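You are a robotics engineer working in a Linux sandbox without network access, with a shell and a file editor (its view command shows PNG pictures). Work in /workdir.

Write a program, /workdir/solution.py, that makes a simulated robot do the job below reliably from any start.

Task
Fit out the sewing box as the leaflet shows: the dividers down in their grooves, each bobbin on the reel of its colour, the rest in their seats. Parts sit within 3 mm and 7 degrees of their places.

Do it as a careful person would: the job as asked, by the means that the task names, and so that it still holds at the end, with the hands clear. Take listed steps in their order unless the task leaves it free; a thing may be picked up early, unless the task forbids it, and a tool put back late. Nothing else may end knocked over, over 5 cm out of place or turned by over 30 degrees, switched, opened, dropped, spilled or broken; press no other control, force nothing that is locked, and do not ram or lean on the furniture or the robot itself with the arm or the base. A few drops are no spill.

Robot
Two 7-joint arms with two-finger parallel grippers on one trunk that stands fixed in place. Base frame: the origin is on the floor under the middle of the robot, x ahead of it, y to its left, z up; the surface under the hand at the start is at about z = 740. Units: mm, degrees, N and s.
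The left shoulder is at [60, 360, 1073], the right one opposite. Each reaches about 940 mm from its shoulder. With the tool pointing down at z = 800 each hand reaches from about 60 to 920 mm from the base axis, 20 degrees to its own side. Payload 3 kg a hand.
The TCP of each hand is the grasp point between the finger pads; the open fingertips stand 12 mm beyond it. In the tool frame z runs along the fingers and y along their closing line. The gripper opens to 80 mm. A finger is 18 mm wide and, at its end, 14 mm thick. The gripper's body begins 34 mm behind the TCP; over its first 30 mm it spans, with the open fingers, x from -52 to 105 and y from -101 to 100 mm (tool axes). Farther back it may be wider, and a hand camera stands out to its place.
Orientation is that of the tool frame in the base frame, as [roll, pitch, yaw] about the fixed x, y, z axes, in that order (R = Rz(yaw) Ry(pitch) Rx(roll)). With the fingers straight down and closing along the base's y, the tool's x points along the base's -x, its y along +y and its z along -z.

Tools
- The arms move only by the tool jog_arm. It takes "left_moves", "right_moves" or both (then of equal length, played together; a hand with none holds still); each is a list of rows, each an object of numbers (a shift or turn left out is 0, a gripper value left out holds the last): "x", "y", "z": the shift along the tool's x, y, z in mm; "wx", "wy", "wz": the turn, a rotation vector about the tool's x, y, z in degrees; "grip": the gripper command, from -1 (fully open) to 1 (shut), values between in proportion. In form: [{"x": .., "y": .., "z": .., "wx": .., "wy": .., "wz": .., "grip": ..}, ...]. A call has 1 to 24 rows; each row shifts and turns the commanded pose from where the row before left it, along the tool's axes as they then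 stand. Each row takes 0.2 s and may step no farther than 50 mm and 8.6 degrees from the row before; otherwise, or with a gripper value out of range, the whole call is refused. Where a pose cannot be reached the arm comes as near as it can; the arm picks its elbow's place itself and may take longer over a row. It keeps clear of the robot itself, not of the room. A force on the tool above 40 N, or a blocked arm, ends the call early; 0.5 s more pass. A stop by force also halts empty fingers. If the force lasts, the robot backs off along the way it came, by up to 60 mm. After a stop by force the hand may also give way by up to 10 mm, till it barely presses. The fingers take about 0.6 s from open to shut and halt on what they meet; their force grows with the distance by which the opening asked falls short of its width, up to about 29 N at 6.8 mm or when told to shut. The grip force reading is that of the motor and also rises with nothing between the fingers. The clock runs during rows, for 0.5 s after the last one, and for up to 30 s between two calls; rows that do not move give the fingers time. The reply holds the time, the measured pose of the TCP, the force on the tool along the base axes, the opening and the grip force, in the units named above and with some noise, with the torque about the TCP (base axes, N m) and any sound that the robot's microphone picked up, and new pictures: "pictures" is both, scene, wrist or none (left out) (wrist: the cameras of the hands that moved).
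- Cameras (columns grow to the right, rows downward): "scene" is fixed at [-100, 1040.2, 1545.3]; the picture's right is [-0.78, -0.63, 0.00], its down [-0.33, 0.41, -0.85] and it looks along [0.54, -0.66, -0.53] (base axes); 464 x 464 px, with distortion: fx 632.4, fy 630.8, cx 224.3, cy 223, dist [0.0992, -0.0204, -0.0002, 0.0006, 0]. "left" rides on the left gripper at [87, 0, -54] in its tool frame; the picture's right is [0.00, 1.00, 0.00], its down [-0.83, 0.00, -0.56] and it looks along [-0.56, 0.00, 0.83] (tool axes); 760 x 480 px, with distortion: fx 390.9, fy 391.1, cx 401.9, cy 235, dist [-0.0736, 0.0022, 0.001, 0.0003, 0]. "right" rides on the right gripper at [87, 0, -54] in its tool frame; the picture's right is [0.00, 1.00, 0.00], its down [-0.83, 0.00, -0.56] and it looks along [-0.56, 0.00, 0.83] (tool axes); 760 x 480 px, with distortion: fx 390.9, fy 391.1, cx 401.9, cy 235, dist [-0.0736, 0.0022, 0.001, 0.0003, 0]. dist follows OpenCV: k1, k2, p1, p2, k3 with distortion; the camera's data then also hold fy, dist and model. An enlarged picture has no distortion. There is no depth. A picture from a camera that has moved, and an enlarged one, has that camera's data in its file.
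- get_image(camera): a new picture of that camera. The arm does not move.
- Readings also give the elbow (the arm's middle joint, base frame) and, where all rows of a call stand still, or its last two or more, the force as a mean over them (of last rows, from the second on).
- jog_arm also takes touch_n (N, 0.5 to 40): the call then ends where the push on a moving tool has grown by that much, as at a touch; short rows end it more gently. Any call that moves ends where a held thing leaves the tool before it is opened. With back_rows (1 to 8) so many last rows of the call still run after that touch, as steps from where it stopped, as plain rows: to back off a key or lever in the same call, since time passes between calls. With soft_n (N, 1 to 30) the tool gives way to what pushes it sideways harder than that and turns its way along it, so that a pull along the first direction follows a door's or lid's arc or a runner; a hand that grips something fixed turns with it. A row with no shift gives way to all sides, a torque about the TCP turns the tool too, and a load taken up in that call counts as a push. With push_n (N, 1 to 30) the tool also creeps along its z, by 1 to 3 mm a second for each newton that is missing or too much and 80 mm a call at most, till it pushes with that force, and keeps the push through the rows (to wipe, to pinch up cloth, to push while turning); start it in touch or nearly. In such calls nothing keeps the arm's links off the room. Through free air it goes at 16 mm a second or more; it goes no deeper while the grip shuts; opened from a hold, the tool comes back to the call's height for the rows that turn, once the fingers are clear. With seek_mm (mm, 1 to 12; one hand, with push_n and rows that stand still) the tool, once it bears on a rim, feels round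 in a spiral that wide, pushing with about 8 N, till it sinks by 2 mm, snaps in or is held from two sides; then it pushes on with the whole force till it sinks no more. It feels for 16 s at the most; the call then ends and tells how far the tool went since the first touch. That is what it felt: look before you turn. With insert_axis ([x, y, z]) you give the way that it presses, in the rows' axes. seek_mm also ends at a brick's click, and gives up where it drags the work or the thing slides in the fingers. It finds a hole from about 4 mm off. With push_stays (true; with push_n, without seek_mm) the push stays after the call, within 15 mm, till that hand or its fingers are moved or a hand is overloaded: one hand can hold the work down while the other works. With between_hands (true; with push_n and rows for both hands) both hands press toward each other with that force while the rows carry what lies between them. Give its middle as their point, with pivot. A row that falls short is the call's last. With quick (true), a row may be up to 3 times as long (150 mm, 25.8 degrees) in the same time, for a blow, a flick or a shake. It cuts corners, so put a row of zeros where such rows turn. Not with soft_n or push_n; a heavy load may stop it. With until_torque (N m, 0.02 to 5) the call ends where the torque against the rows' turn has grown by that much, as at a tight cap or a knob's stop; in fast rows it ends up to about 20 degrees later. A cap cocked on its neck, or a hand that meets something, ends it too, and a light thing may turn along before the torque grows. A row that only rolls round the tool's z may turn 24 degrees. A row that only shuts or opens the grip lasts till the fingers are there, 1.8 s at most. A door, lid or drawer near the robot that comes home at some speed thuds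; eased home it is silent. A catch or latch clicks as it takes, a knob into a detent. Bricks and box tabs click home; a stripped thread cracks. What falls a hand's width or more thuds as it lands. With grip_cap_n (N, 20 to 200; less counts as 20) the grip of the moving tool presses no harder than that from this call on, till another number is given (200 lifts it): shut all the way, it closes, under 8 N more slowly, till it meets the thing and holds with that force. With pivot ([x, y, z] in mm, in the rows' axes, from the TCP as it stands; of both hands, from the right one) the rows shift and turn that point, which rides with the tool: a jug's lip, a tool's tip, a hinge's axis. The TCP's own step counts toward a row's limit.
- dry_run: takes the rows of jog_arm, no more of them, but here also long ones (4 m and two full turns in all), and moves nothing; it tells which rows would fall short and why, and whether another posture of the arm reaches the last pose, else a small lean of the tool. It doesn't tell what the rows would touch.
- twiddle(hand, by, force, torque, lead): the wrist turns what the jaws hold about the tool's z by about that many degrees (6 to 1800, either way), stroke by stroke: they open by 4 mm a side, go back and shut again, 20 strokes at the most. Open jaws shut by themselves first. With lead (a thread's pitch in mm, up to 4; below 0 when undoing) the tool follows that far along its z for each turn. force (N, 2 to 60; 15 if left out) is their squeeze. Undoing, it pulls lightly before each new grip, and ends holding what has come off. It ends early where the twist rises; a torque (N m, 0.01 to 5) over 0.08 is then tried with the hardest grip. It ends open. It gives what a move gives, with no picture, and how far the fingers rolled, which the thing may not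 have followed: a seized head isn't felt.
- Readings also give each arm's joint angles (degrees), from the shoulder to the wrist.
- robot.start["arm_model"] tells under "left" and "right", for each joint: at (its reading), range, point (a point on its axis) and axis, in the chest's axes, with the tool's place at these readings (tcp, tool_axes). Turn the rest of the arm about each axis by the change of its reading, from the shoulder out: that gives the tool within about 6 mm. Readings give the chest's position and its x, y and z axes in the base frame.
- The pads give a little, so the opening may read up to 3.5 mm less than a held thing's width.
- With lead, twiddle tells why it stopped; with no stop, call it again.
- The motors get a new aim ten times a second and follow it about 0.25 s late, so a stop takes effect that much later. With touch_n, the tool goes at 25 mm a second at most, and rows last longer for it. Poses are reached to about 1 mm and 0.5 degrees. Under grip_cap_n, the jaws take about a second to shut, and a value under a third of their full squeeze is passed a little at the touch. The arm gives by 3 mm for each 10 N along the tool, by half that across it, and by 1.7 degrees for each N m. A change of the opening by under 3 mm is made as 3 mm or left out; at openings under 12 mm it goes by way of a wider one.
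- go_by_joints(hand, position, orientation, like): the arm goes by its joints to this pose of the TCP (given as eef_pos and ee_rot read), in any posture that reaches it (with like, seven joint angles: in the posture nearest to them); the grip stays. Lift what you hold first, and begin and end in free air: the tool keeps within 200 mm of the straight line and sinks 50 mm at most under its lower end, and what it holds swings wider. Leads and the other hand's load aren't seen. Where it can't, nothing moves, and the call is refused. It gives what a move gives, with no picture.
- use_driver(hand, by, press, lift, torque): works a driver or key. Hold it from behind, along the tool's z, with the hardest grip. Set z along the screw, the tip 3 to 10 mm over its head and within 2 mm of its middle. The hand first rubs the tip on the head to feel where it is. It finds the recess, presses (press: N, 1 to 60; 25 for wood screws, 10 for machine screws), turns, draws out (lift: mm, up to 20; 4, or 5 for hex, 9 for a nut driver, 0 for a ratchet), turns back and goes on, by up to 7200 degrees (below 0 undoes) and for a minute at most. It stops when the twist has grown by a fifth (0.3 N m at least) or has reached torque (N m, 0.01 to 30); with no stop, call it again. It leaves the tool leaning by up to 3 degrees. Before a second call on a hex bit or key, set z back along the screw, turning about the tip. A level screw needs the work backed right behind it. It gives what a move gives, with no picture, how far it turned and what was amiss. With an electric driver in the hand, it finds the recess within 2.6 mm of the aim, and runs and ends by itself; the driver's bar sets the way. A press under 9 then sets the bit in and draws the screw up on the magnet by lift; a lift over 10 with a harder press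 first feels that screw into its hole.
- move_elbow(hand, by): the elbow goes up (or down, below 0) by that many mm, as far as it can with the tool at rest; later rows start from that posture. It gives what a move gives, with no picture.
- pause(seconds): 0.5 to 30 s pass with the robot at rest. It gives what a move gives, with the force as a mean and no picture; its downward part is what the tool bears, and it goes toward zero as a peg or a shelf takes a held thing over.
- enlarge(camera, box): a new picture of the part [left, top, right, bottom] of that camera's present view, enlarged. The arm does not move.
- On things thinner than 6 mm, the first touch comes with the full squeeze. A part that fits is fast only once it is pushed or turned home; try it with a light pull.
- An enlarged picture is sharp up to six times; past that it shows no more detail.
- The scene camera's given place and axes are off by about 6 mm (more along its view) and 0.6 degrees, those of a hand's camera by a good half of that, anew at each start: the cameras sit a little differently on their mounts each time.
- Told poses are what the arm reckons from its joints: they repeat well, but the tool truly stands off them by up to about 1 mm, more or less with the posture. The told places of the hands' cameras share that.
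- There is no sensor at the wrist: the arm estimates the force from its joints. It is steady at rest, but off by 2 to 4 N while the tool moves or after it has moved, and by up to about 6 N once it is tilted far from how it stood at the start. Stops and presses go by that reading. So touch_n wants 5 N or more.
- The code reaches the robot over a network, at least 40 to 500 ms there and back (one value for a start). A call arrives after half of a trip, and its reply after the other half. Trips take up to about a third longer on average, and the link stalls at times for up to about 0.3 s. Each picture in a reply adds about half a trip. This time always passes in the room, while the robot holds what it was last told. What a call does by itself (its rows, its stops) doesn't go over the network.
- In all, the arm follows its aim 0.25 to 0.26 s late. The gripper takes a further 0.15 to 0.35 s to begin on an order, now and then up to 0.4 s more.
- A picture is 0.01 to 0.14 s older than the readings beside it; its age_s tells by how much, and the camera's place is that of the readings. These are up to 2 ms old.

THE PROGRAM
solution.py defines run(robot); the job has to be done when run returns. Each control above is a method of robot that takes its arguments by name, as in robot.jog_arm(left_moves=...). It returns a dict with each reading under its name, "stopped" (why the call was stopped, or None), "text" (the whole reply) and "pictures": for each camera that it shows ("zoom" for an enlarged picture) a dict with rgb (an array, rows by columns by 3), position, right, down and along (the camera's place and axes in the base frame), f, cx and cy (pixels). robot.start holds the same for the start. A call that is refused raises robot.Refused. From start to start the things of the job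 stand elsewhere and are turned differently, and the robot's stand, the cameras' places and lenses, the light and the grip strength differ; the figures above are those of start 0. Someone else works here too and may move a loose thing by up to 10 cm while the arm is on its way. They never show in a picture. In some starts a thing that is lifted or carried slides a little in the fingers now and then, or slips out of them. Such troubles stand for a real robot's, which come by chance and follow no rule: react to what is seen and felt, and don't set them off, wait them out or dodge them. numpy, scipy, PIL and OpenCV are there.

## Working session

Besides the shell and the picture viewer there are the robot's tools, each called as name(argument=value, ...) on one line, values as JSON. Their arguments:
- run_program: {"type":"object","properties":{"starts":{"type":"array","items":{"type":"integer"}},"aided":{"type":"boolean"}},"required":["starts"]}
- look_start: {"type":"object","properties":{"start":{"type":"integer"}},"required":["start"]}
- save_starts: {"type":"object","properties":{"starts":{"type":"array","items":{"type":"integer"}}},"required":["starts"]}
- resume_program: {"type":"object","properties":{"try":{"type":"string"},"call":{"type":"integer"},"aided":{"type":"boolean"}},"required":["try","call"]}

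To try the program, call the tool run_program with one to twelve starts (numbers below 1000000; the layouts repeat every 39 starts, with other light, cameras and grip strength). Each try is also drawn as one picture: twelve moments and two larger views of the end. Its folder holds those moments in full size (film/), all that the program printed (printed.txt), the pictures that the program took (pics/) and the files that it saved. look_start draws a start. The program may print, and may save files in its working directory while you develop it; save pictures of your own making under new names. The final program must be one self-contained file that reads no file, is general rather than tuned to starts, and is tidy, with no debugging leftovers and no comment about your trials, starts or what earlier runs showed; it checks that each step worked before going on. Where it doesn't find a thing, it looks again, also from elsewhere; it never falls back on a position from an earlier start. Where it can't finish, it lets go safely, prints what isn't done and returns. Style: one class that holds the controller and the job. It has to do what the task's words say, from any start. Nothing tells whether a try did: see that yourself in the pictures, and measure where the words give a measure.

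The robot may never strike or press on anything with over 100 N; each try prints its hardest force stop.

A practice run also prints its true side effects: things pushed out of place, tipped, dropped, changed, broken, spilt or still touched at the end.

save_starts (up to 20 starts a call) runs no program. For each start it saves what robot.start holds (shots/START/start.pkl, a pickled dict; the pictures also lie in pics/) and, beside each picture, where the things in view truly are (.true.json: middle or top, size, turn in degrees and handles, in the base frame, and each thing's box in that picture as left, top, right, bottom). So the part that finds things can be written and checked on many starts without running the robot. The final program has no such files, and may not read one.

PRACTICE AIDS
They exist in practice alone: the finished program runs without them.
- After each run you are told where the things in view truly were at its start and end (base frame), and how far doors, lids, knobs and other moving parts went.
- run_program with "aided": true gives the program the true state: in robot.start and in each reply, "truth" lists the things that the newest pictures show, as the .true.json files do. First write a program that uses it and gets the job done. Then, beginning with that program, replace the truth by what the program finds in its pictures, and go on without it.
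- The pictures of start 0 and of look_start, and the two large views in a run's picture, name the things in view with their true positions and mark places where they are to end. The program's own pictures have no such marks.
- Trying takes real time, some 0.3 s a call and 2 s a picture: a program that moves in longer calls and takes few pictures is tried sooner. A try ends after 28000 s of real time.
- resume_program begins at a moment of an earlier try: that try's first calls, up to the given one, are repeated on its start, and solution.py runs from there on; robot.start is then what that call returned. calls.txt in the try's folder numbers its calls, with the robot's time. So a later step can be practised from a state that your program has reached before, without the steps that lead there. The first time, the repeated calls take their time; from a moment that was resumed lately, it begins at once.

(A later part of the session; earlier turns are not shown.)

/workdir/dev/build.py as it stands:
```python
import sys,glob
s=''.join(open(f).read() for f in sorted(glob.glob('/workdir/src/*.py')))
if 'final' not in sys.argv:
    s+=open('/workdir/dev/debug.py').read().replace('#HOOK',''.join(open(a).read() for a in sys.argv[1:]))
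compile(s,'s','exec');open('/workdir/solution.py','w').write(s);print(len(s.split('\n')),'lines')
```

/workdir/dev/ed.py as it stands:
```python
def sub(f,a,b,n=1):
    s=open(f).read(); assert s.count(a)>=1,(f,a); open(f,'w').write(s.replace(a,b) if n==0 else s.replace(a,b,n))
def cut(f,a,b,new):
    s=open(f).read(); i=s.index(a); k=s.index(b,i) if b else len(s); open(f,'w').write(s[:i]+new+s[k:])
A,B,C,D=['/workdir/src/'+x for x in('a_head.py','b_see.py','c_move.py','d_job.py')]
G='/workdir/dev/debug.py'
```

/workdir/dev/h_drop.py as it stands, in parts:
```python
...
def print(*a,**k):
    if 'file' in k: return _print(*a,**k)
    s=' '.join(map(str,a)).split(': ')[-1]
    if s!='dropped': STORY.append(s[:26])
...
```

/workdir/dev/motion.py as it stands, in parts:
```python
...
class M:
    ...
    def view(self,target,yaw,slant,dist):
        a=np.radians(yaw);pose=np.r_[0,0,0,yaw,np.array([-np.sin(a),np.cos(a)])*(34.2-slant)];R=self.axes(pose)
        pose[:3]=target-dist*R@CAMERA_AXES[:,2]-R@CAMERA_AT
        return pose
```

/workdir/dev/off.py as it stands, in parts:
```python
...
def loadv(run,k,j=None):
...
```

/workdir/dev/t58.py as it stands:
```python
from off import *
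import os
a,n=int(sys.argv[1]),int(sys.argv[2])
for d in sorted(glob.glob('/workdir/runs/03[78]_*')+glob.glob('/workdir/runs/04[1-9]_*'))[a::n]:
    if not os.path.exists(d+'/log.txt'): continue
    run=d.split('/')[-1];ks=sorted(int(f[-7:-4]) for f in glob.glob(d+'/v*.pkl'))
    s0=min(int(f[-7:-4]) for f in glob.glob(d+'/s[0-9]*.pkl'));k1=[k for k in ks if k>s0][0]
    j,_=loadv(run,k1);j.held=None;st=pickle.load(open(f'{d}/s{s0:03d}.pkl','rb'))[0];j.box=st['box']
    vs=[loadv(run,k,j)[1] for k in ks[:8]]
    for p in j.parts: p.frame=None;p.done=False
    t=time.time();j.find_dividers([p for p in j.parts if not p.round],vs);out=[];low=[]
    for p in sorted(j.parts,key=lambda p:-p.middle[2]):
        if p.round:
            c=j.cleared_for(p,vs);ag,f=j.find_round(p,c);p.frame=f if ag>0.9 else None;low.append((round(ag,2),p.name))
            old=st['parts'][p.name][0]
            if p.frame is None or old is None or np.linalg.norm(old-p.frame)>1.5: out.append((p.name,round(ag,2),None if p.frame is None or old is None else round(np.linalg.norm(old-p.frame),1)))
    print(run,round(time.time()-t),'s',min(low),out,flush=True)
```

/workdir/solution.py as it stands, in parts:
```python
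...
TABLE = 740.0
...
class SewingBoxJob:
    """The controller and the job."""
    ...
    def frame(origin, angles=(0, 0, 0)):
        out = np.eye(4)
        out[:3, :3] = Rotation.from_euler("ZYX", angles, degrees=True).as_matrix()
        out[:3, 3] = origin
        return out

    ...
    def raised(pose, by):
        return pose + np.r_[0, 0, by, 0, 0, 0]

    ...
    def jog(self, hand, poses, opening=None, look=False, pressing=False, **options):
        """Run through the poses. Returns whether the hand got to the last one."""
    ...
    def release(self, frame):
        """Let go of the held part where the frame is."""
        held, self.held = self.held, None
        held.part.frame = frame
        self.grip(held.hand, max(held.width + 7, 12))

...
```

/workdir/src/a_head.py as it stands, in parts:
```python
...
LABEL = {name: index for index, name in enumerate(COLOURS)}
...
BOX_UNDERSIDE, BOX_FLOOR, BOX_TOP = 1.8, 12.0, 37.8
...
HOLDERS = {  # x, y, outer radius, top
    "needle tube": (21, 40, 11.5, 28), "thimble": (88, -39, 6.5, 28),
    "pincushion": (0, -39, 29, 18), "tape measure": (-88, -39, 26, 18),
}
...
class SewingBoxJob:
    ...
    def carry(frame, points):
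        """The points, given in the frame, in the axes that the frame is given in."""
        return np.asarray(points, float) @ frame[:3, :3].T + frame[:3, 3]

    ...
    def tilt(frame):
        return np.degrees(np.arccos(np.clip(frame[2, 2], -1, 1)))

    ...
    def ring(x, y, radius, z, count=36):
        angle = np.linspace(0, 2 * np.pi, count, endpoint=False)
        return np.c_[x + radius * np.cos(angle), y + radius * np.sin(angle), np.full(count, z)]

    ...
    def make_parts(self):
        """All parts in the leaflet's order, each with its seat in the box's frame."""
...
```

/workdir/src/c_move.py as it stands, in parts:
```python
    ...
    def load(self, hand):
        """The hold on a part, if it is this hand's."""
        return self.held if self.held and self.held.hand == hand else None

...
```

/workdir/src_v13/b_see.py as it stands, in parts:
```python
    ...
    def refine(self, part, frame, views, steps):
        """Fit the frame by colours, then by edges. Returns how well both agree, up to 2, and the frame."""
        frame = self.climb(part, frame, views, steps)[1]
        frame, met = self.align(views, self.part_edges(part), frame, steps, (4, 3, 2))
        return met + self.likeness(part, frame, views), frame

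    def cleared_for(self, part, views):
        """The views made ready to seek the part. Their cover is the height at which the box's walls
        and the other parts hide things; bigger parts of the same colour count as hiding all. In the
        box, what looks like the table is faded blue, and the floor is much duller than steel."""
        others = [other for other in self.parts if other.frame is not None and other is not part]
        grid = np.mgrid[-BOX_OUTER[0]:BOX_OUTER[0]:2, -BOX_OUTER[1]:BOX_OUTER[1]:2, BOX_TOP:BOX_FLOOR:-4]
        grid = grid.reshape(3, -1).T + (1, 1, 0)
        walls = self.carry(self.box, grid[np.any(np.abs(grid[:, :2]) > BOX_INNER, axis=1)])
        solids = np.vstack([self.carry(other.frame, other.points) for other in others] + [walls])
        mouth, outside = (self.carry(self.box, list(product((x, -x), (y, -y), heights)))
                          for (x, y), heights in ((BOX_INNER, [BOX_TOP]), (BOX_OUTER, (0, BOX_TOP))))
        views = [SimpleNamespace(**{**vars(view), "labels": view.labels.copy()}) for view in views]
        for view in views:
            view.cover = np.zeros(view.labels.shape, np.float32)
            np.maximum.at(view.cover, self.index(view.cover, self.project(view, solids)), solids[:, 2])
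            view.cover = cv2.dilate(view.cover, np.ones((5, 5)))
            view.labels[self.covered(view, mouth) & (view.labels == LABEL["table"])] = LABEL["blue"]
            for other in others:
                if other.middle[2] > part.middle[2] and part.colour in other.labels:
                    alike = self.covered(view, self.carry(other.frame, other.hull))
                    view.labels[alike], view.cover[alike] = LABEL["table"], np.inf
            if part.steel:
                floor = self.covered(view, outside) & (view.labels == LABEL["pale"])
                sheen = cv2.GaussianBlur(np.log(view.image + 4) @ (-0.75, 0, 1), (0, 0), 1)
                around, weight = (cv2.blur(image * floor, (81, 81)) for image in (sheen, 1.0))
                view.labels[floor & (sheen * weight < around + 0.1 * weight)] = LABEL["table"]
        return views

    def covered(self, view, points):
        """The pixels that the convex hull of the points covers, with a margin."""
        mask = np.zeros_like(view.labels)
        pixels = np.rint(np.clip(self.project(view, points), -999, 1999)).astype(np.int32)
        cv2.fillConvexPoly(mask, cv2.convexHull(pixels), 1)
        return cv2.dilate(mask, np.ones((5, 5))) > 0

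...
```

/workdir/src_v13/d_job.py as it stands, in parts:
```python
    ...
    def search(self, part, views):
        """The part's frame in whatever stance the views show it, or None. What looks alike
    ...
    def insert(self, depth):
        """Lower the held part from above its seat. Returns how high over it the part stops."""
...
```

```bash
cd /workdir; cat > dev/t68.py <<'EOF'
# look-alike test in close views of the empty box
import sys; sys.path.insert(0,'/workdir/dev')
from off import *
from multiprocessing import Pool
cv2.setNumThreads(1)
def one(d):
    run=d.split('/')[-1];ks=sorted(int(f[-7:-4]) for f in glob.glob(d+'/v*.pkl'))
    s0=min(int(f[-7:-4]) for f in glob.glob(d+'/s[0-9]*.pkl'));k1=[k for k in ks if k>s0][0]
    j,_=loadv(run,k1);j.held=None;st=pickle.load(open(f'{d}/s{s0:03d}.pkl','rb'))[0];j.box=st['box']
    for p in j.parts: p.frame=st['parts'][p.name][0];p.done=False
    out=[];t=time.time()
    for kk in(ks[8:11],ks[11:14]):
      vs=[loadv(run,k,j)[1] for k in kk]
      for p in j.parts:
        if not p.round or p.frame is None or not any(w in p.name for w in sys.argv[2].split(',')): continue
        ws=[]
        for v in vs:
            w=SimpleNamespace(**{**vars(v),'labels':v.labels.copy()})
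            w.labels[j.covered(v,j.carry(p.frame,p.hull))]=LABEL['table'];ws.append(w)
        f=j.search(p,ws)
        if f is not None:
            cl=j.cleared_for(p,ws)
            out.append((p.name,j.carry(np.linalg.inv(j.box)@f,p.middle).round().tolist(),round(j.tilt(f)),round(float(j.refine(p,f,cl,(.1,.1,0,0,0,0))[0]),2)))
    print(run,round(time.time()-t),'s',out,flush=True)
if __name__=='__main__':
    runs=[d for d in sorted(glob.glob('/workdir/runs/'+sys.argv[1]+'_*')) if glob.glob(d+'/s[0-9]*.pkl')]
    with Pool(2) as P: P.map(one,runs,1)
EOF
OMP_NUM_THREADS=1 OPENBLAS_NUM_THREADS=1 timeout 570 python3 dev/t68.py 038 "yellow"; grep -n "slipped" -B12 -A6 src/c_move.py; ls dev/t5[0-7].py; head -30 dev/t57.py
```

```text
038_start1027 26 s [('yellow bobbin', [22.0, 40.0, 17.0], 0, 0.93)]
038_start1067 32 s [('yellow bobbin', [21.0, 39.0, 22.0], 90, 0.97)]
038_start624 21 s [('yellow bobbin', [21.0, 39.0, 23.0], 90, 0.92)]
038_start664 22 s [('yellow bobbin', [22.0, 39.0, 18.0], 0, 0.92)]
038_start704 31 s [('yellow bobbin', [21.0, 40.0, 19.0], 0, 1.08), ('yellow bobbin', [21.0, 39.0, 18.0], 0, 1.02)]
038_start744 26 s [('yellow bobbin', [21.0, 39.0, 22.0], 90, 0.94)]
038_start825 12 s []
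038_start784 29 s [('yellow bobbin', [22.0, 39.0, 18.0], 0, 0.89)]
038_start865 26 s []
038_start906 27 s [('yellow bobbin', [21.0, 39.0, 17.0], 0, 1.06)]
038_start986 18 s []
038_start946 40 s [('yellow bobbin', [21.0, 38.0, 18.0], 0, 0.91), ('yellow bobbin', [21.0, 39.0, 18.0], 0, 0.93)]
38-                rows[0]["grip"] = float(np.clip(1 - opening / 40, -1, 1))
39-            if look and not poses:
40-                options["pictures"] = "wrist"
41-            self.read.update(self.robot.jog_arm(**{hand + "_moves": rows}, **options))
42-            self.aim[hand] = batch[-1]
43-            error = self.measured(hand) - self.aim[hand]
44-            arrived = not self.read["stopped"] and np.abs(error).max() < 8
45-            if not (arrived and pressing):
46-                self.aim[hand] = self.aim[hand] + error * (0.25 if arrived and np.abs(error).max() < 1.5 else 1)
47-            if self.load(hand) and self.read[hand + "_width"] < max(self.held.width - 7, 0.6):
48-                self.held.part.frame = self.frame(np.r_[self.aim[hand][:2], TABLE - 50])
49-                self.held = None
50:                raise RuntimeError("it slipped out of the fingers")
51-            if not arrived:
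52-                return False
53-        return True
54-
55-    def go(self, hand, *legs, **options):
56-        """Go through free air, with a short halt after each leg: a pose or a list of poses."""
dev/t50.py
dev/t51.py
dev/t52.py
dev/t53.py
dev/t54.py
dev/t55.py
dev/t56.py
dev/t57.py
from off import *
import os
a,n=int(sys.argv[1]),int(sys.argv[2]);cnt=0;worst=[]
for d in sorted(glob.glob('/workdir/runs/03[78]_*')+glob.glob('/workdir/runs/04[1-9]_*'))[a::n]:
    if not os.path.exists(d+'/log.txt'): continue
    run=d.split('/')[-1];prev=''
    for l in open(d+'/log.txt'):
        if '=====' in l: name=' '.join(l.split()[1:-1])
        if 'align pinpoint' in l and prev.startswith('#') and 'divider' not in name:
            k=int(prev.split()[0][1:]);j,v=loadv(run,k);p=j.P[name];o=[]
            for vs in([v],j.cleared_for(p,[v])):
                like,f=j.climb(p,p.frame,vs,(3,3,0,0,0,0));f,met=j.align(vs,j.part_edges(p),f,(2,2,0,0,0,0),(4,2))
                o.append((like,met,f,like>0.45 and met>(0.6 if p.either_way else 0.4)))
            e=np.linalg.norm(o[0][2]-o[1][2]);cnt+=1
            if o[0][3]!=o[1][3] or o[1][3] and (e>0.3 or o[1][0]<o[0][0]-0.05 or o[1][1]<o[0][1]-0.05): print(run,k,name,np.round([o[0][0],o[0][1],o[1][0],o[1][1],e],2),o[0][3],o[1][3],flush=True)
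        prev=l
print(cnt)
```

```bash
cd /workdir; PYTHONPATH=dev python3 - <<'EOF'
from ed import *
sub(B,'''        """The views made ready to seek the part. Their cover is the height at which the box's walls
        and the other parts hide things; bigger parts of the same colour count as hiding all. In the
        box, what looks like the table is faded blue, and the floor is much duller than steel."""
        others = [other for other in self.parts if other.frame is not None and other is not part]
''','''        """The views made ready to seek the part. Their cover is the height at which the box's walls
        and the other parts hide things; what looks alike counts as hiding all. In the box, what
        looks like the table is faded blue, and the floor is much duller than steel."""
        others = [other for other in self.parts if other.frame is not None and other is not part]
''')
sub(B,'''            for other in others:
                if other.middle[2] > part.middle[2] and part.colour in other.labels:
                    alike = self.covered(view, self.carry(other.frame, other.hull))
                    view.labels[alike], view.cover[alike] = LABEL["table"], np.inf
''','''            for hull in self.look_alikes(part, others):
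                alike = self.covered(view, hull)
                view.labels[alike], view.cover[alike] = LABEL["table"], np.inf
''')
sub(B,'''    def covered(self, view, points):
''','''    def look_alikes(self, part, others):
        """The hulls of what might be taken for the part: bigger parts that bear its colour and,
        if it is yellow, the box's brass socket."""
        hulls = [self.carry(other.frame, other.hull) for other in others
                 if other.middle[2] > part.middle[2] and part.colour in other.labels]
        if part.colour == LABEL["yellow"]:
            x, y, radius, top = HOLDERS["needle tube"]
            hulls.append(self.carry(self.box, np.vstack([self.ring(x, y, radius, z) for z in (BOX_FLOOR, top)])))
        return hulls

    def covered(self, view, points):
''')
EOF
awk 'length>115' src/*.py; grep -l set.pkl dev/*.py; cat dev/ss.py; OMP_NUM_THREADS=1 OPENBLAS_NUM_THREADS=1 timeout 570 python3 dev/t68.py 038 "yellow bobbin"
```

```text
dev/mkset.py
dev/t51.py
dev/t52.py
dev/t59.py
dev/t60.py
dev/t61.py
import re,sys,collections,numpy as np
D=collections.defaultdict(list)
for r in sys.argv[1:]:
    for l in open(r+'/log.txt'):
        m=re.match(r'\s+sits (.*) (True|False) (\d) (\w+) \| (\S+) (\S+) (\S+)',l)
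        if m: D[m[1].split()[-1],m[4]].append((float(m[5])+float(m[6]),float(m[5]),float(m[6]),float(m[7]),r[-8:]))
for k in sorted(D):
    a=sorted(D[k],reverse=k[1]=='find_again');print(k,len(a),[f'{x[0]:.2f}({x[1]},{x[2]},{x[3]})' for x in a[:4]])
038_start1027 1 s []
038_start1067 2 s []
038_start624 1 s []
038_start664 1 s []
038_start744 2 s []
038_start704 4 s []
038_start784 2 s []
038_start825 1 s []
038_start865 3 s []
038_start906 3 s []
038_start986 2 s []
038_start946 3 s []
```

```bash
cd /workdir; cat > dev/t69.py <<'EOF'
# recorded search cases: v13 against the present source
import sys; sys.path.insert(0,'/workdir/dev')
from off import *
from multiprocessing import Pool
cv2.setNumThreads(1)
O={};exec(compile(''.join(open(f).read() for f in sorted(glob.glob('/workdir/src_v13/*.py'))),'old','exec'),O)
cases=pickle.load(open('/workdir/dev/set.pkl','rb'))
def one(i):
    run,name,ks,c,tilt=cases[i];out=[]
    for old in (True,False):
        j,v=loadv(run,ks[0]);vs=[v]+[loadv(run,k,j)[1] for k in ks[1:]]
        if old:
            j.__class__=O['SewingBoxJob'];parts=j.make_parts()
            for a,b in zip(parts,j.parts): a.frame,a.done=b.frame,b.done
            j.parts=parts
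        p=[q for q in j.parts if q.name==name][0];f=j.search(p,vs)
        out.append(None if f is None else (round(float(np.linalg.norm(j.carry(f,p.middle)-c)),1),round(j.tilt(f))))
    print(i,run,name,tilt,*out,'' if out[0]==out[1] else '<<<',flush=True)
if __name__=='__main__':
    idx=[i for i,c in enumerate(cases) if any(w in c[1] for w in('green','yellow','pincushion'))]
    with Pool(2) as P: P.map(one,idx,1)
EOF
OMP_NUM_THREADS=1 OPENBLAS_NUM_THREADS=1 timeout 570 python3 dev/t69.py
```

```text
1 035_start19 yellow reel 90 (0.7, 90) (0.7, 90) 
0 035_start19 yellow reel 90 (1.2, 90) (1.2, 90) 
2 035_start19 yellow reel 180 (0.4, 0) (0.4, 0) 
3 035_start19 yellow reel 180 (0.6, 0) (0.6, 0) 
4 035_start19 green reel 0 (0.4, 0) (0.4, 0) 
5 035_start19 green reel 0 (0.3, 0) (0.3, 0) 
36 035_start31 yellow reel 0 (0.5, 0) (0.5, 0) 
37 035_start31 yellow reel 0 (0.5, 0) (0.5, 0) 
38 035_start31 yellow bobbin 90 (5.5, 0) (5.5, 0) 
39 035_start31 yellow bobbin 90 (1.0, 90) (1.0, 90) 
40 035_start31 yellow bobbin 90 (5.8, 0) (5.8, 0) 
41 035_start31 yellow bobbin 90 (0.6, 90) (0.6, 90) 
42 035_start31 yellow bobbin 90 (1.3, 90) (1.3, 90) 
62 036_start30 yellow bobbin 0 (0.7, 0) (0.7, 0) 
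63 036_start30 yellow bobbin 0 (1.0, 0) (1.0, 0) 
43 035_start31 yellow bobbin 90 (1.4, 90) (1.4, 90) 
64 037_start168 green reel 90 (0.5, 90) (0.5, 90) 
66 037_start168 green reel 0 (0.6, 0) (0.6, 0) 
65 037_start168 green reel 90 (1.8, 90) (1.8, 90) 
67 037_start168 green reel 0 (0.4, 0) (0.4, 0) 
84 037_start456 green bobbin 0 (0.2, 0) (0.2, 0) 
85 037_start456 green bobbin 0 (0.4, 0) (0.4, 0) 
96 037_start583 green reel 0 (0.5, 0) (0.5, 0) 
97 037_start583 green reel 0 (0.6, 0) (0.6, 0) 
98 038_start1067 green reel 0 (0.9, 0) (0.9, 0) 
99 038_start1067 green reel 0 (0.7, 0) (0.7, 0) 
102 038_start744 green bobbin 0 (0.4, 0) (0.4, 0) 
103 038_start744 green bobbin 0 (0.7, 0) (0.7, 0) 
110 038_start906 yellow reel 0 (0.2, 0) (0.2, 0) 
111 038_start906 yellow reel 0 (0.1, 0) (0.1, 0) 
112 038_start906 yellow bobbin 0 (0.2, 0) (0.2, 0) 
113 038_start906 yellow bobbin 0 (0.5, 0) (0.5, 0) 
118 041_start3 yellow bobbin 0 (0.2, 0) (0.2, 0) 
120 041_start3 yellow bobbin 0 (0.7, 0) (0.7, 0) 
121 041_start3 yellow bobbin 0 (0.8, 0) (0.8, 0) 
119 041_start3 yellow bobbin 0 (1.0, 0) (1.0, 0) 
129 041_start36 yellow bobbin 27 (1.0, 26) (1.0, 26) 
128 041_start36 yellow bobbin 27 (1.1, 26) (1.1, 26) 
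130 041_start36 yellow bobbin 23 (0.3, 21) (0.3, 21) 
132 041_start36 yellow bobbin 0 (0.7, 0) (0.7, 0) 
131 041_start36 yellow bobbin 23 (0.1, 23) (0.1, 23) 
133 041_start36 yellow bobbin 0 (0.5, 0) (0.5, 0) 
140 042_start1 green bobbin 0 (0.9, 0) (0.9, 0) 
141 042_start1 green bobbin 0 (0.8, 0) (0.8, 0) 
142 042_start1 green bobbin 0 (0.7, 0) (0.7, 0) 
143 042_start1 green bobbin 0 (0.6, 0) (0.6, 0) 
149 042_start11 yellow reel 0 (0.2, 0) (0.2, 0) 
150 042_start11 yellow reel 0 (0.1, 0) (0.1, 0) 
153 042_start11 green bobbin 90 (0.9, 90) (0.9, 90) 
154 042_start11 green bobbin 90 (2.3, 90) (2.3, 90) 
155 042_start11 green bobbin 90 (1.0, 90) (1.0, 90) 
157 042_start11 green bobbin 0 (1.4, 0) (1.4, 0) 
158 042_start11 green bobbin 0 (1.8, 0) (1.8, 0) 
156 042_start11 green bobbin 90 (1.8, 90) (1.8, 90) 
171 042_start22 green bobbin 0 (0.7, 0) (0.7, 0) 
181 042_start29 yellow reel 0 (0.7, 0) (0.7, 0) 
172 042_start22 green bobbin 0 (0.5, 0) (0.5, 0) 
182 042_start29 yellow reel 0 (0.5, 0) (0.5, 0) 
195 042_start29 yellow reel 0 (0.4, 0) (0.4, 0) 
196 042_start29 yellow reel 0 (0.1, 0) (0.1, 0) 
197 042_start29 green bobbin 0 (0.8, 0) (0.8, 0) 
198 042_start29 green bobbin 0 (0.8, 0) (0.8, 0) 
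211 042_start36 green bobbin 90 (1.0, 90) (1.0, 90) 
212 042_start36 green bobbin 90 (0.6, 90) (0.6, 90) 
```

```bash
cd /workdir; export OMP_NUM_THREADS=1 OPENBLAS_NUM_THREADS=1; cd dev; (timeout 560 python3 t58.py 0 2 > /tmp/a0.txt 2>&1 &  timeout 560 python3 t58.py 1 2 > /tmp/a1.txt 2>&1; wait); cat /tmp/a0.txt /tmp/a1.txt | sed 's/np.float[0-9]*//g' | sort
```

```text
037_start122 15 s ((1.57), 'pincushion') []
037_start168 14 s ((1.6), 'tape measure') []
037_start216 13 s ((1.53), 'pincushion') []
037_start256 14 s ((1.58), 'pincushion') []
037_start296 14 s ((1.48), 'pincushion') []
037_start336 15 s ((1.46), 'pincushion') []
037_start376 14 s ((1.48), 'pincushion') []
037_start416 13 s ((1.38), 'pincushion') []
037_start456 17 s ((1.47), 'blue bobbin') []
037_start496 15 s ((1.45), 'pincushion') []
037_start543 15 s ((1.41), 'pincushion') []
037_start583 13 s ((1.38), 'pincushion') []
038_start1027 15 s ((1.46), 'pincushion') []
038_start1067 15 s ((1.57), 'pincushion') []
038_start624 16 s ((1.45), 'pincushion') []
038_start664 14 s ((1.55), 'pincushion') []
038_start704 14 s ((1.52), 'tape measure') []
038_start744 15 s ((1.35), 'yellow bobbin') []
038_start784 16 s ((1.49), 'pincushion') []
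038_start825 14 s ((1.25), 'tape measure') []
038_start865 14 s ((1.43), 'tape measure') []
038_start906 15 s ((1.48), 'pincushion') []
038_start946 16 s ((1.48), 'pincushion') []
038_start986 17 s ((1.48), 'needle tube') []
041_start3 15 s ((1.51), 'yellow bobbin') []
041_start36 16 s ((1.55), 'pincushion') []
042_start1 15 s ((1.41), 'pincushion') []
042_start11 15 s ((1.18), 'needle tube') []
042_start22 15 s ((1.54), 'pincushion') []
042_start29 14 s ((1.49), 'pincushion') []
042_start36 16 s ((1.48), 'pincushion') []
042_start6 14 s ((1.29), 'tape measure') []
043_start5 16 s ((1.5), 'pincushion') []
044_start1 16 s ((1.52), 'pincushion') []
044_start11 18 s ((1.19), 'needle tube') []
044_start14 15 s ((1.4), 'thimble') []
044_start25 15 s ((1.49), 'green bobbin') []
044_start36 16 s ((1.49), 'pincushion') []
044_start6 14 s ((1.31), 'tape measure') []
049_start3038 14 s ((1.33), 'pincushion') []
```

```bash
cd /workdir; python3 dev/build.py final; python3 dev/lint.py; awk 'length>115' src/*.py; cp -r src src_v14; md5sum solution.py; diff <(cat src_v13/*.py) <(cat src/*.py)
```

```text
1794 lines
unused methods set()
unknown self attrs set()
unused globals set()
box_edges unused {'view', 'frame'} missing set()
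bb7529dda83794de6d374a00012eb417  solution.py
68c68,69
<                     (27, 29, "red"), (24, 36, "red"), (17, 41, "red"), (8, 43.5, "red")), 54, 34),
---
>                     (27, 29, "red"), (24, 36, "red"), (17, 41, "red"), (8, 43.5, "red"),
>                     (4, 43.5, "green")), 54, 34),
606,607c607,608
<         and the other parts hide things; bigger parts of the same colour count as hiding all. In the
<         box, what looks like the table is faded blue, and the floor is much duller than steel."""
---
>         and the other parts hide things; what looks alike counts as hiding all. In the box, what
>         looks like the table is faded blue, and the floor is much duller than steel."""
621,624c622,624
<             for other in others:
<                 if other.middle[2] > part.middle[2] and part.colour in other.labels:
<                     alike = self.covered(view, self.carry(other.frame, other.hull))
<                     view.labels[alike], view.cover[alike] = LABEL["table"], np.inf
---
>             for hull in self.look_alikes(part, others):
>                 alike = self.covered(view, hull)
>                 view.labels[alike], view.cover[alike] = LABEL["table"], np.inf
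630a631,640
> 
>     def look_alikes(self, part, others):
>         """The hulls of what might be taken for the part: bigger parts that bear its colour and,
>         if it is yellow, the box's brass socket."""
>         hulls = [self.carry(other.frame, other.hull) for other in others
>                  if other.middle[2] > part.middle[2] and part.colour in other.labels]
>         if part.colour == LABEL["yellow"]:
>             x, y, radius, top = HOLDERS["needle tube"]
>             hulls.append(self.carry(self.box, np.vstack([self.ring(x, y, radius, z) for z in (BOX_FLOOR, top)])))
>         return hulls
```

run_program(starts=[6019])

```text
start 6019: the program ran to its end; ended at 727 s after 250 calls; force stops 0; side effects: none; picture: runs/065_start6019/film.png
truly, at the start (base frame, mm): sewing box middle [598.0, 204.0, 774.0], turned -170.0 degrees; long divider middle [652.0, 492.0, 759.0], turned 5.0 degrees; short divider middle [655.0, 456.0, 759.0], turned 5.0 degrees; short divider middle [658.0, 420.0, 759.0], turned 5.0 degrees; red cotton reel middle [745.0, -107.0, 760.0], turned -108.0 degrees; red bobbin middle [578.0, 32.0, 746.0], turned -29.0 degrees; yellow cotton reel middle [357.0, -129.0, 760.0], turned -104.0 degrees; yellow bobbin middle [609.0, -15.0, 746.0], turned 69.0 degrees; green cotton reel middle [704.0, 45.0, 760.0], turned -53.0 degrees; green bobbin middle [347.0, -57.0, 746.0], turned 167.0 degrees; blue cotton reel middle [628.0, 38.0, 760.0], turned 146.0 degrees; blue bobbin middle [359.0, 98.0, 746.0], turned -54.0 degrees; purple cotton reel middle [735.0, -255.0, 760.0], turned -2.0 degrees; purple bobbin middle [647.0, -125.0, 746.0], turned -158.0 degrees; needle tube middle [833.0, -248.0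, 772.0], turned 128.0 degrees; round tape measure middle [560.0, -74.0, 750.0], turned 99.0 degrees
truly, at the end (base frame, mm): sewing box middle [598.0, 204.0, 774.0], turned -170.0 degrees; long divider middle [598.0, 204.0, 765.0], turned 10.0 degrees; short divider middle [553.0, 196.0, 765.0], turned -80.0 degrees; short divider middle [642.0, 212.0, 765.0], turned -80.0 degrees; red cotton reel middle [713.0, 184.0, 772.0], turned -77.0 degrees; red bobbin middle [713.0, 184.0, 798.0], turned -14.0 degrees; yellow cotton reel middle [673.0, 178.0, 772.0], turned 36.0 degrees; yellow bobbin middle [673.0, 177.0, 798.0], turned 84.0 degrees; green cotton reel middle [626.0, 168.0, 772.0], turned -33.0 degrees; green bobbin middle [625.0, 169.0, 798.0], turned 160.0 degrees; blue cotton reel middle [539.0, 152.0, 772.0], turned 171.0 degrees; blue bobbin middle [538.0, 152.0, 798.0], turned -38.0 degrees; purple cotton reel middle [499.0, 146.0, 772.0], turned -7.0 degrees; purple bobbin middle [498.0, 146.0, 798.0], turned -127.0 degrees; needle tube middle [585.0, 161.0, 784.0], turned 163.0 degrees; round tape measure middle [678.0, 258.0, 762.0], turned 19.0 degrees
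The box is fitted out.
```

```bash
cd /workdir; cat dev/build.py; head -30 dev/h_drop.py; tail -12 dev/debug.py
```

```text
import sys,glob
s=''.join(open(f).read() for f in sorted(glob.glob('/workdir/src/*.py')))
if 'final' not in sys.argv:
    s+=open('/workdir/dev/debug.py').read().replace('#HOOK',''.join(open(a).read() for a in sys.argv[1:]))
compile(s,'s','exec');open('/workdir/solution.py','w').write(s);print(len(s.split('\n')),'lines')
# practice hook: let go of chosen parts in mid-carry
import random
HIGH=1; DROPS={}; STORY=[]; SPOT=False
def w_travel(old,j,hand,goal,**k):
    h=j.load(hand)
    if h and h.part.name in DROPS and sys._getframe(2).f_code.co_name=='look' and np.linalg.norm((goal-j.aim[hand])[:2])>60 and h.upright:
        share=DROPS.pop(h.part.name);a=j.aim[hand].copy();a[2]=max(TABLE+PIN_TOP+h.part.hold+(15 if h.part.round else 22),a[2]);b=goal.copy();b[2]=a[2]
        if SPOT:
            r=random.Random(h.part.name+SEED+str(goal.round()));y=r.uniform(12,66)*np.sign(h.part.seat[1,3]);x=np.clip(h.part.seat[0,3]+r.uniform(-35,35),-120,120);b[:2]+=(j.carry(j.box,(x,y,0))-(j.box@h.part.seat)[:3,3])[:2];share=1
        j.go(hand,a);way=[j.drawn_in(hand,p) for p in j.between(a,a+(b-a)*share,35)]
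        n=max(len(way)-3,0)
        if SPOT: j.go(hand,way);way=way[-1:]*2;n=0
        if n: j.jog(hand,way[:n])
        note('DROP',h.part.name,round(share,2));j.jog(hand,way[n:],opening=min(h.width+12,80))
        h.part.frame=j.frame(np.r_[j.aim[hand][:2],TABLE-50]);j.held=None
        raise RuntimeError('dropped')
    return old(j,hand,goal,**k)
wrap('travel',w_travel)
_print=print
def print(*a,**k):
    if 'file' in k: return _print(*a,**k)
    s=' '.join(map(str,a)).split(': ')[-1]
    if s!='dropped': STORY.append(s[:26])
def say(*a): note(*a); a[0]=='by joints' or STORY.append(' '.join(map(str,a)).replace('first ','').replace('second ','').replace(' divider','').replace('  ! ','!')[:28])
class Enough(Exception): pass
def w_fit2(old,j,p):
    try: return old(j,p)
    except Enough: return False
wrap('fit',w_fit2)
def w_again2(old,j,p,a):
def restore(j,st):
    for k in('aim','mount','told_mount','table_colour','box'): setattr(j,k,st[k])
    for p in j.parts: p.frame,p.done=st['parts'][p.name]
wrap('survey',w_survey)
RESUME=None
#HOOK
def run(robot):
    global R
    R=Rec(robot); t=time.time()
    try: SewingBoxJob(R).run()
    except Exception: traceback.print_exc(file=sys.stdout)
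    say('end',R.t,'cpu',round(time.process_time()))
```

```bash
cd /workdir; cat >> solution.py <<'EOF'


_leave, _done = SewingBoxJob.leave, set()
def leave(self):
    part, hand = self.held.part, self.held.hand
    if "bobbin" in part.name and part.name not in _done:
        _done.add(part.name)
        self.jog(hand, [self.raised(self.aim[hand], 6)])
        self.release(self.frame(np.r_[self.aim[hand][:2], TABLE - 50]))
        raise RuntimeError("drill at %d s" % self.read["time"])
    return _leave(self)
SewingBoxJob.leave = leave
EOF
```

```text
(no output)
```

run_program(starts=[6019,704])

```text
start 6019: the program ran to its end; ended at 1259 s after 374 calls; force stops 0; side effects: none; picture: runs/066_start6019/film.png
truly, at the start (base frame, mm): sewing box middle [598.0, 204.0, 774.0], turned -170.0 degrees; long divider middle [652.0, 492.0, 759.0], turned 5.0 degrees; short divider middle [655.0, 456.0, 759.0], turned 5.0 degrees; short divider middle [658.0, 420.0, 759.0], turned 5.0 degrees; red cotton reel middle [745.0, -107.0, 760.0], turned -108.0 degrees; red bobbin middle [578.0, 32.0, 746.0], turned -29.0 degrees; yellow cotton reel middle [357.0, -129.0, 760.0], turned -104.0 degrees; yellow bobbin middle [609.0, -15.0, 746.0], turned 69.0 degrees; green cotton reel middle [704.0, 45.0, 760.0], turned -53.0 degrees; green bobbin middle [347.0, -57.0, 746.0], turned 167.0 degrees; blue cotton reel middle [628.0, 38.0, 760.0], turned 146.0 degrees; blue bobbin middle [359.0, 98.0, 746.0], turned -54.0 degrees; purple cotton reel middle [735.0, -255.0, 760.0], turned -2.0 degrees; purple bobbin middle [647.0, -125.0, 746.0], turned -158.0 degrees; needle tube middle [833.0, -248.0, 772.0], turned 128.0 degrees; round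 tape measure middle [560.0, -74.0, 750.0], turned 99.0 degrees
truly, at the end (base frame, mm): sewing box middle [598.0, 204.0, 774.0], turned -170.0 degrees; long divider middle [598.0, 204.0, 765.0], turned 10.0 degrees; short divider middle [554.0, 196.0, 765.0], turned -80.0 degrees; short divider middle [643.0, 212.0, 765.0], turned -80.0 degrees; red cotton reel middle [713.0, 184.0, 772.0], turned -77.0 degrees; red bobbin middle [713.0, 184.0, 798.0], turned -15.0 degrees; yellow cotton reel middle [673.0, 177.0, 772.0], turned 36.0 degrees; yellow bobbin middle [672.0, 177.0, 798.0], turned 85.0 degrees; green cotton reel middle [625.0, 167.0, 772.0], turned -33.0 degrees; green bobbin middle [626.0, 168.0, 798.0], turned 162.0 degrees; blue cotton reel middle [539.0, 152.0, 772.0], turned 171.0 degrees; blue bobbin middle [539.0, 153.0, 798.0], turned -38.0 degrees; purple cotton reel middle [498.0, 145.0, 772.0], turned -7.0 degrees; purple bobbin middle [498.0, 145.0, 798.0], turned -104.0 degrees; needle tube middle [585.0, 161.0, 784.0], turned 163.0 degrees; round tape measure middle [677.0, 258.0, 762.0], turned 19.0 degrees
red bobbin: drill at 480 s
yellow bobbin: drill at 620 s
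green bobbin: drill at 758 s
blue bobbin: drill at 890 s
purple bobbin: drill at 1019 s
The box is fitted out.

start 704: the program ran to its end; ended at 1278 s after 366 calls; force stops 0; side effects: none; picture: runs/066_start704/film.png
truly, at the start (base frame, mm): sewing box middle [633.0, 130.0, 774.0], turned -90.0 degrees; long divider middle [615.0, 448.0, 759.0], turned 16.0 degrees; short divider middle [625.0, 414.0, 759.0], turned 16.0 degrees; short divider middle [635.0, 379.0, 759.0], turned 16.0 degrees; red cotton reel middle [386.0, -160.0, 760.0], turned 78.0 degrees; red bobbin middle [786.0, -42.0, 746.0], turned -124.0 degrees; yellow cotton reel middle [842.0, -93.0, 760.0], turned 47.0 degrees; yellow bobbin middle [671.0, -314.0, 746.0], turned 83.0 degrees; green cotton reel middle [709.0, -81.0, 760.0], turned -68.0 degrees; green bobbin middle [785.0, -260.0, 746.0], turned 161.0 degrees; blue cotton reel middle [562.0, -220.0, 760.0], turned 102.0 degrees; blue bobbin middle [890.0, -165.0, 746.0], turned 167.0 degrees; purple cotton reel middle [666.0, -249.0, 760.0], turned -72.0 degrees; purple bobbin middle [769.0, 173.0, 746.0], turned -151.0 degrees; needle tube middle [651.0, -138.0, 772.0], turned -83.0 degrees; round tape measure middle [444.0, 78.0, 750.0], turned -26.0 degrees
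truly, at the end (base frame, mm): sewing box middle [633.0, 130.0, 774.0], turned -90.0 degrees; long divider middle [633.0, 130.0, 765.0], turned -90.0 degrees; short divider middle [633.0, 175.0, 765.0], turned 0.0 degrees; short divider middle [633.0, 85.0, 765.0], turned 0.0 degrees; red cotton reel middle [673.0, 238.0, 772.0], turned 63.0 degrees; red bobbin middle [673.0, 240.0, 798.0], turned -49.0 degrees; yellow cotton reel middle [674.0, 198.0, 772.0], turned 112.0 degrees; yellow bobbin middle [673.0, 198.0, 798.0], turned -63.0 degrees; green cotton reel middle [674.0, 151.0, 772.0], turned -44.0 degrees; green bobbin middle [673.0, 150.0, 798.0], turned -170.0 degrees; blue cotton reel middle [674.0, 62.0, 772.0], turned 156.0 degrees; blue bobbin middle [673.0, 62.0, 798.0], turned -73.0 degrees; purple cotton reel middle [673.0, 21.0, 772.0], turned -7.0 degrees; purple bobbin middle [673.0, 21.0, 798.0], turned -21.0 degrees; needle tube middle [673.0, 109.0, 784.0], turned -63.0 degrees; round tape measure middle [594.0, 217.0, 762.0], turned -26.0 degrees
red bobbin: drill at 425 s
yellow bobbin: drill at 581 s
green bobbin: drill at 742 s
blue bobbin: drill at 896 s
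purple bobbin: drill at 1043 s
The box is fitted out.
```

```bash
cd /workdir; python3 dev/build.py final; md5sum solution.py; tail -4 solution.py
```

```text
1794 lines
bb7529dda83794de6d374a00012eb417  solution.py


def run(robot):
    SewingBoxJob(robot).run()
```

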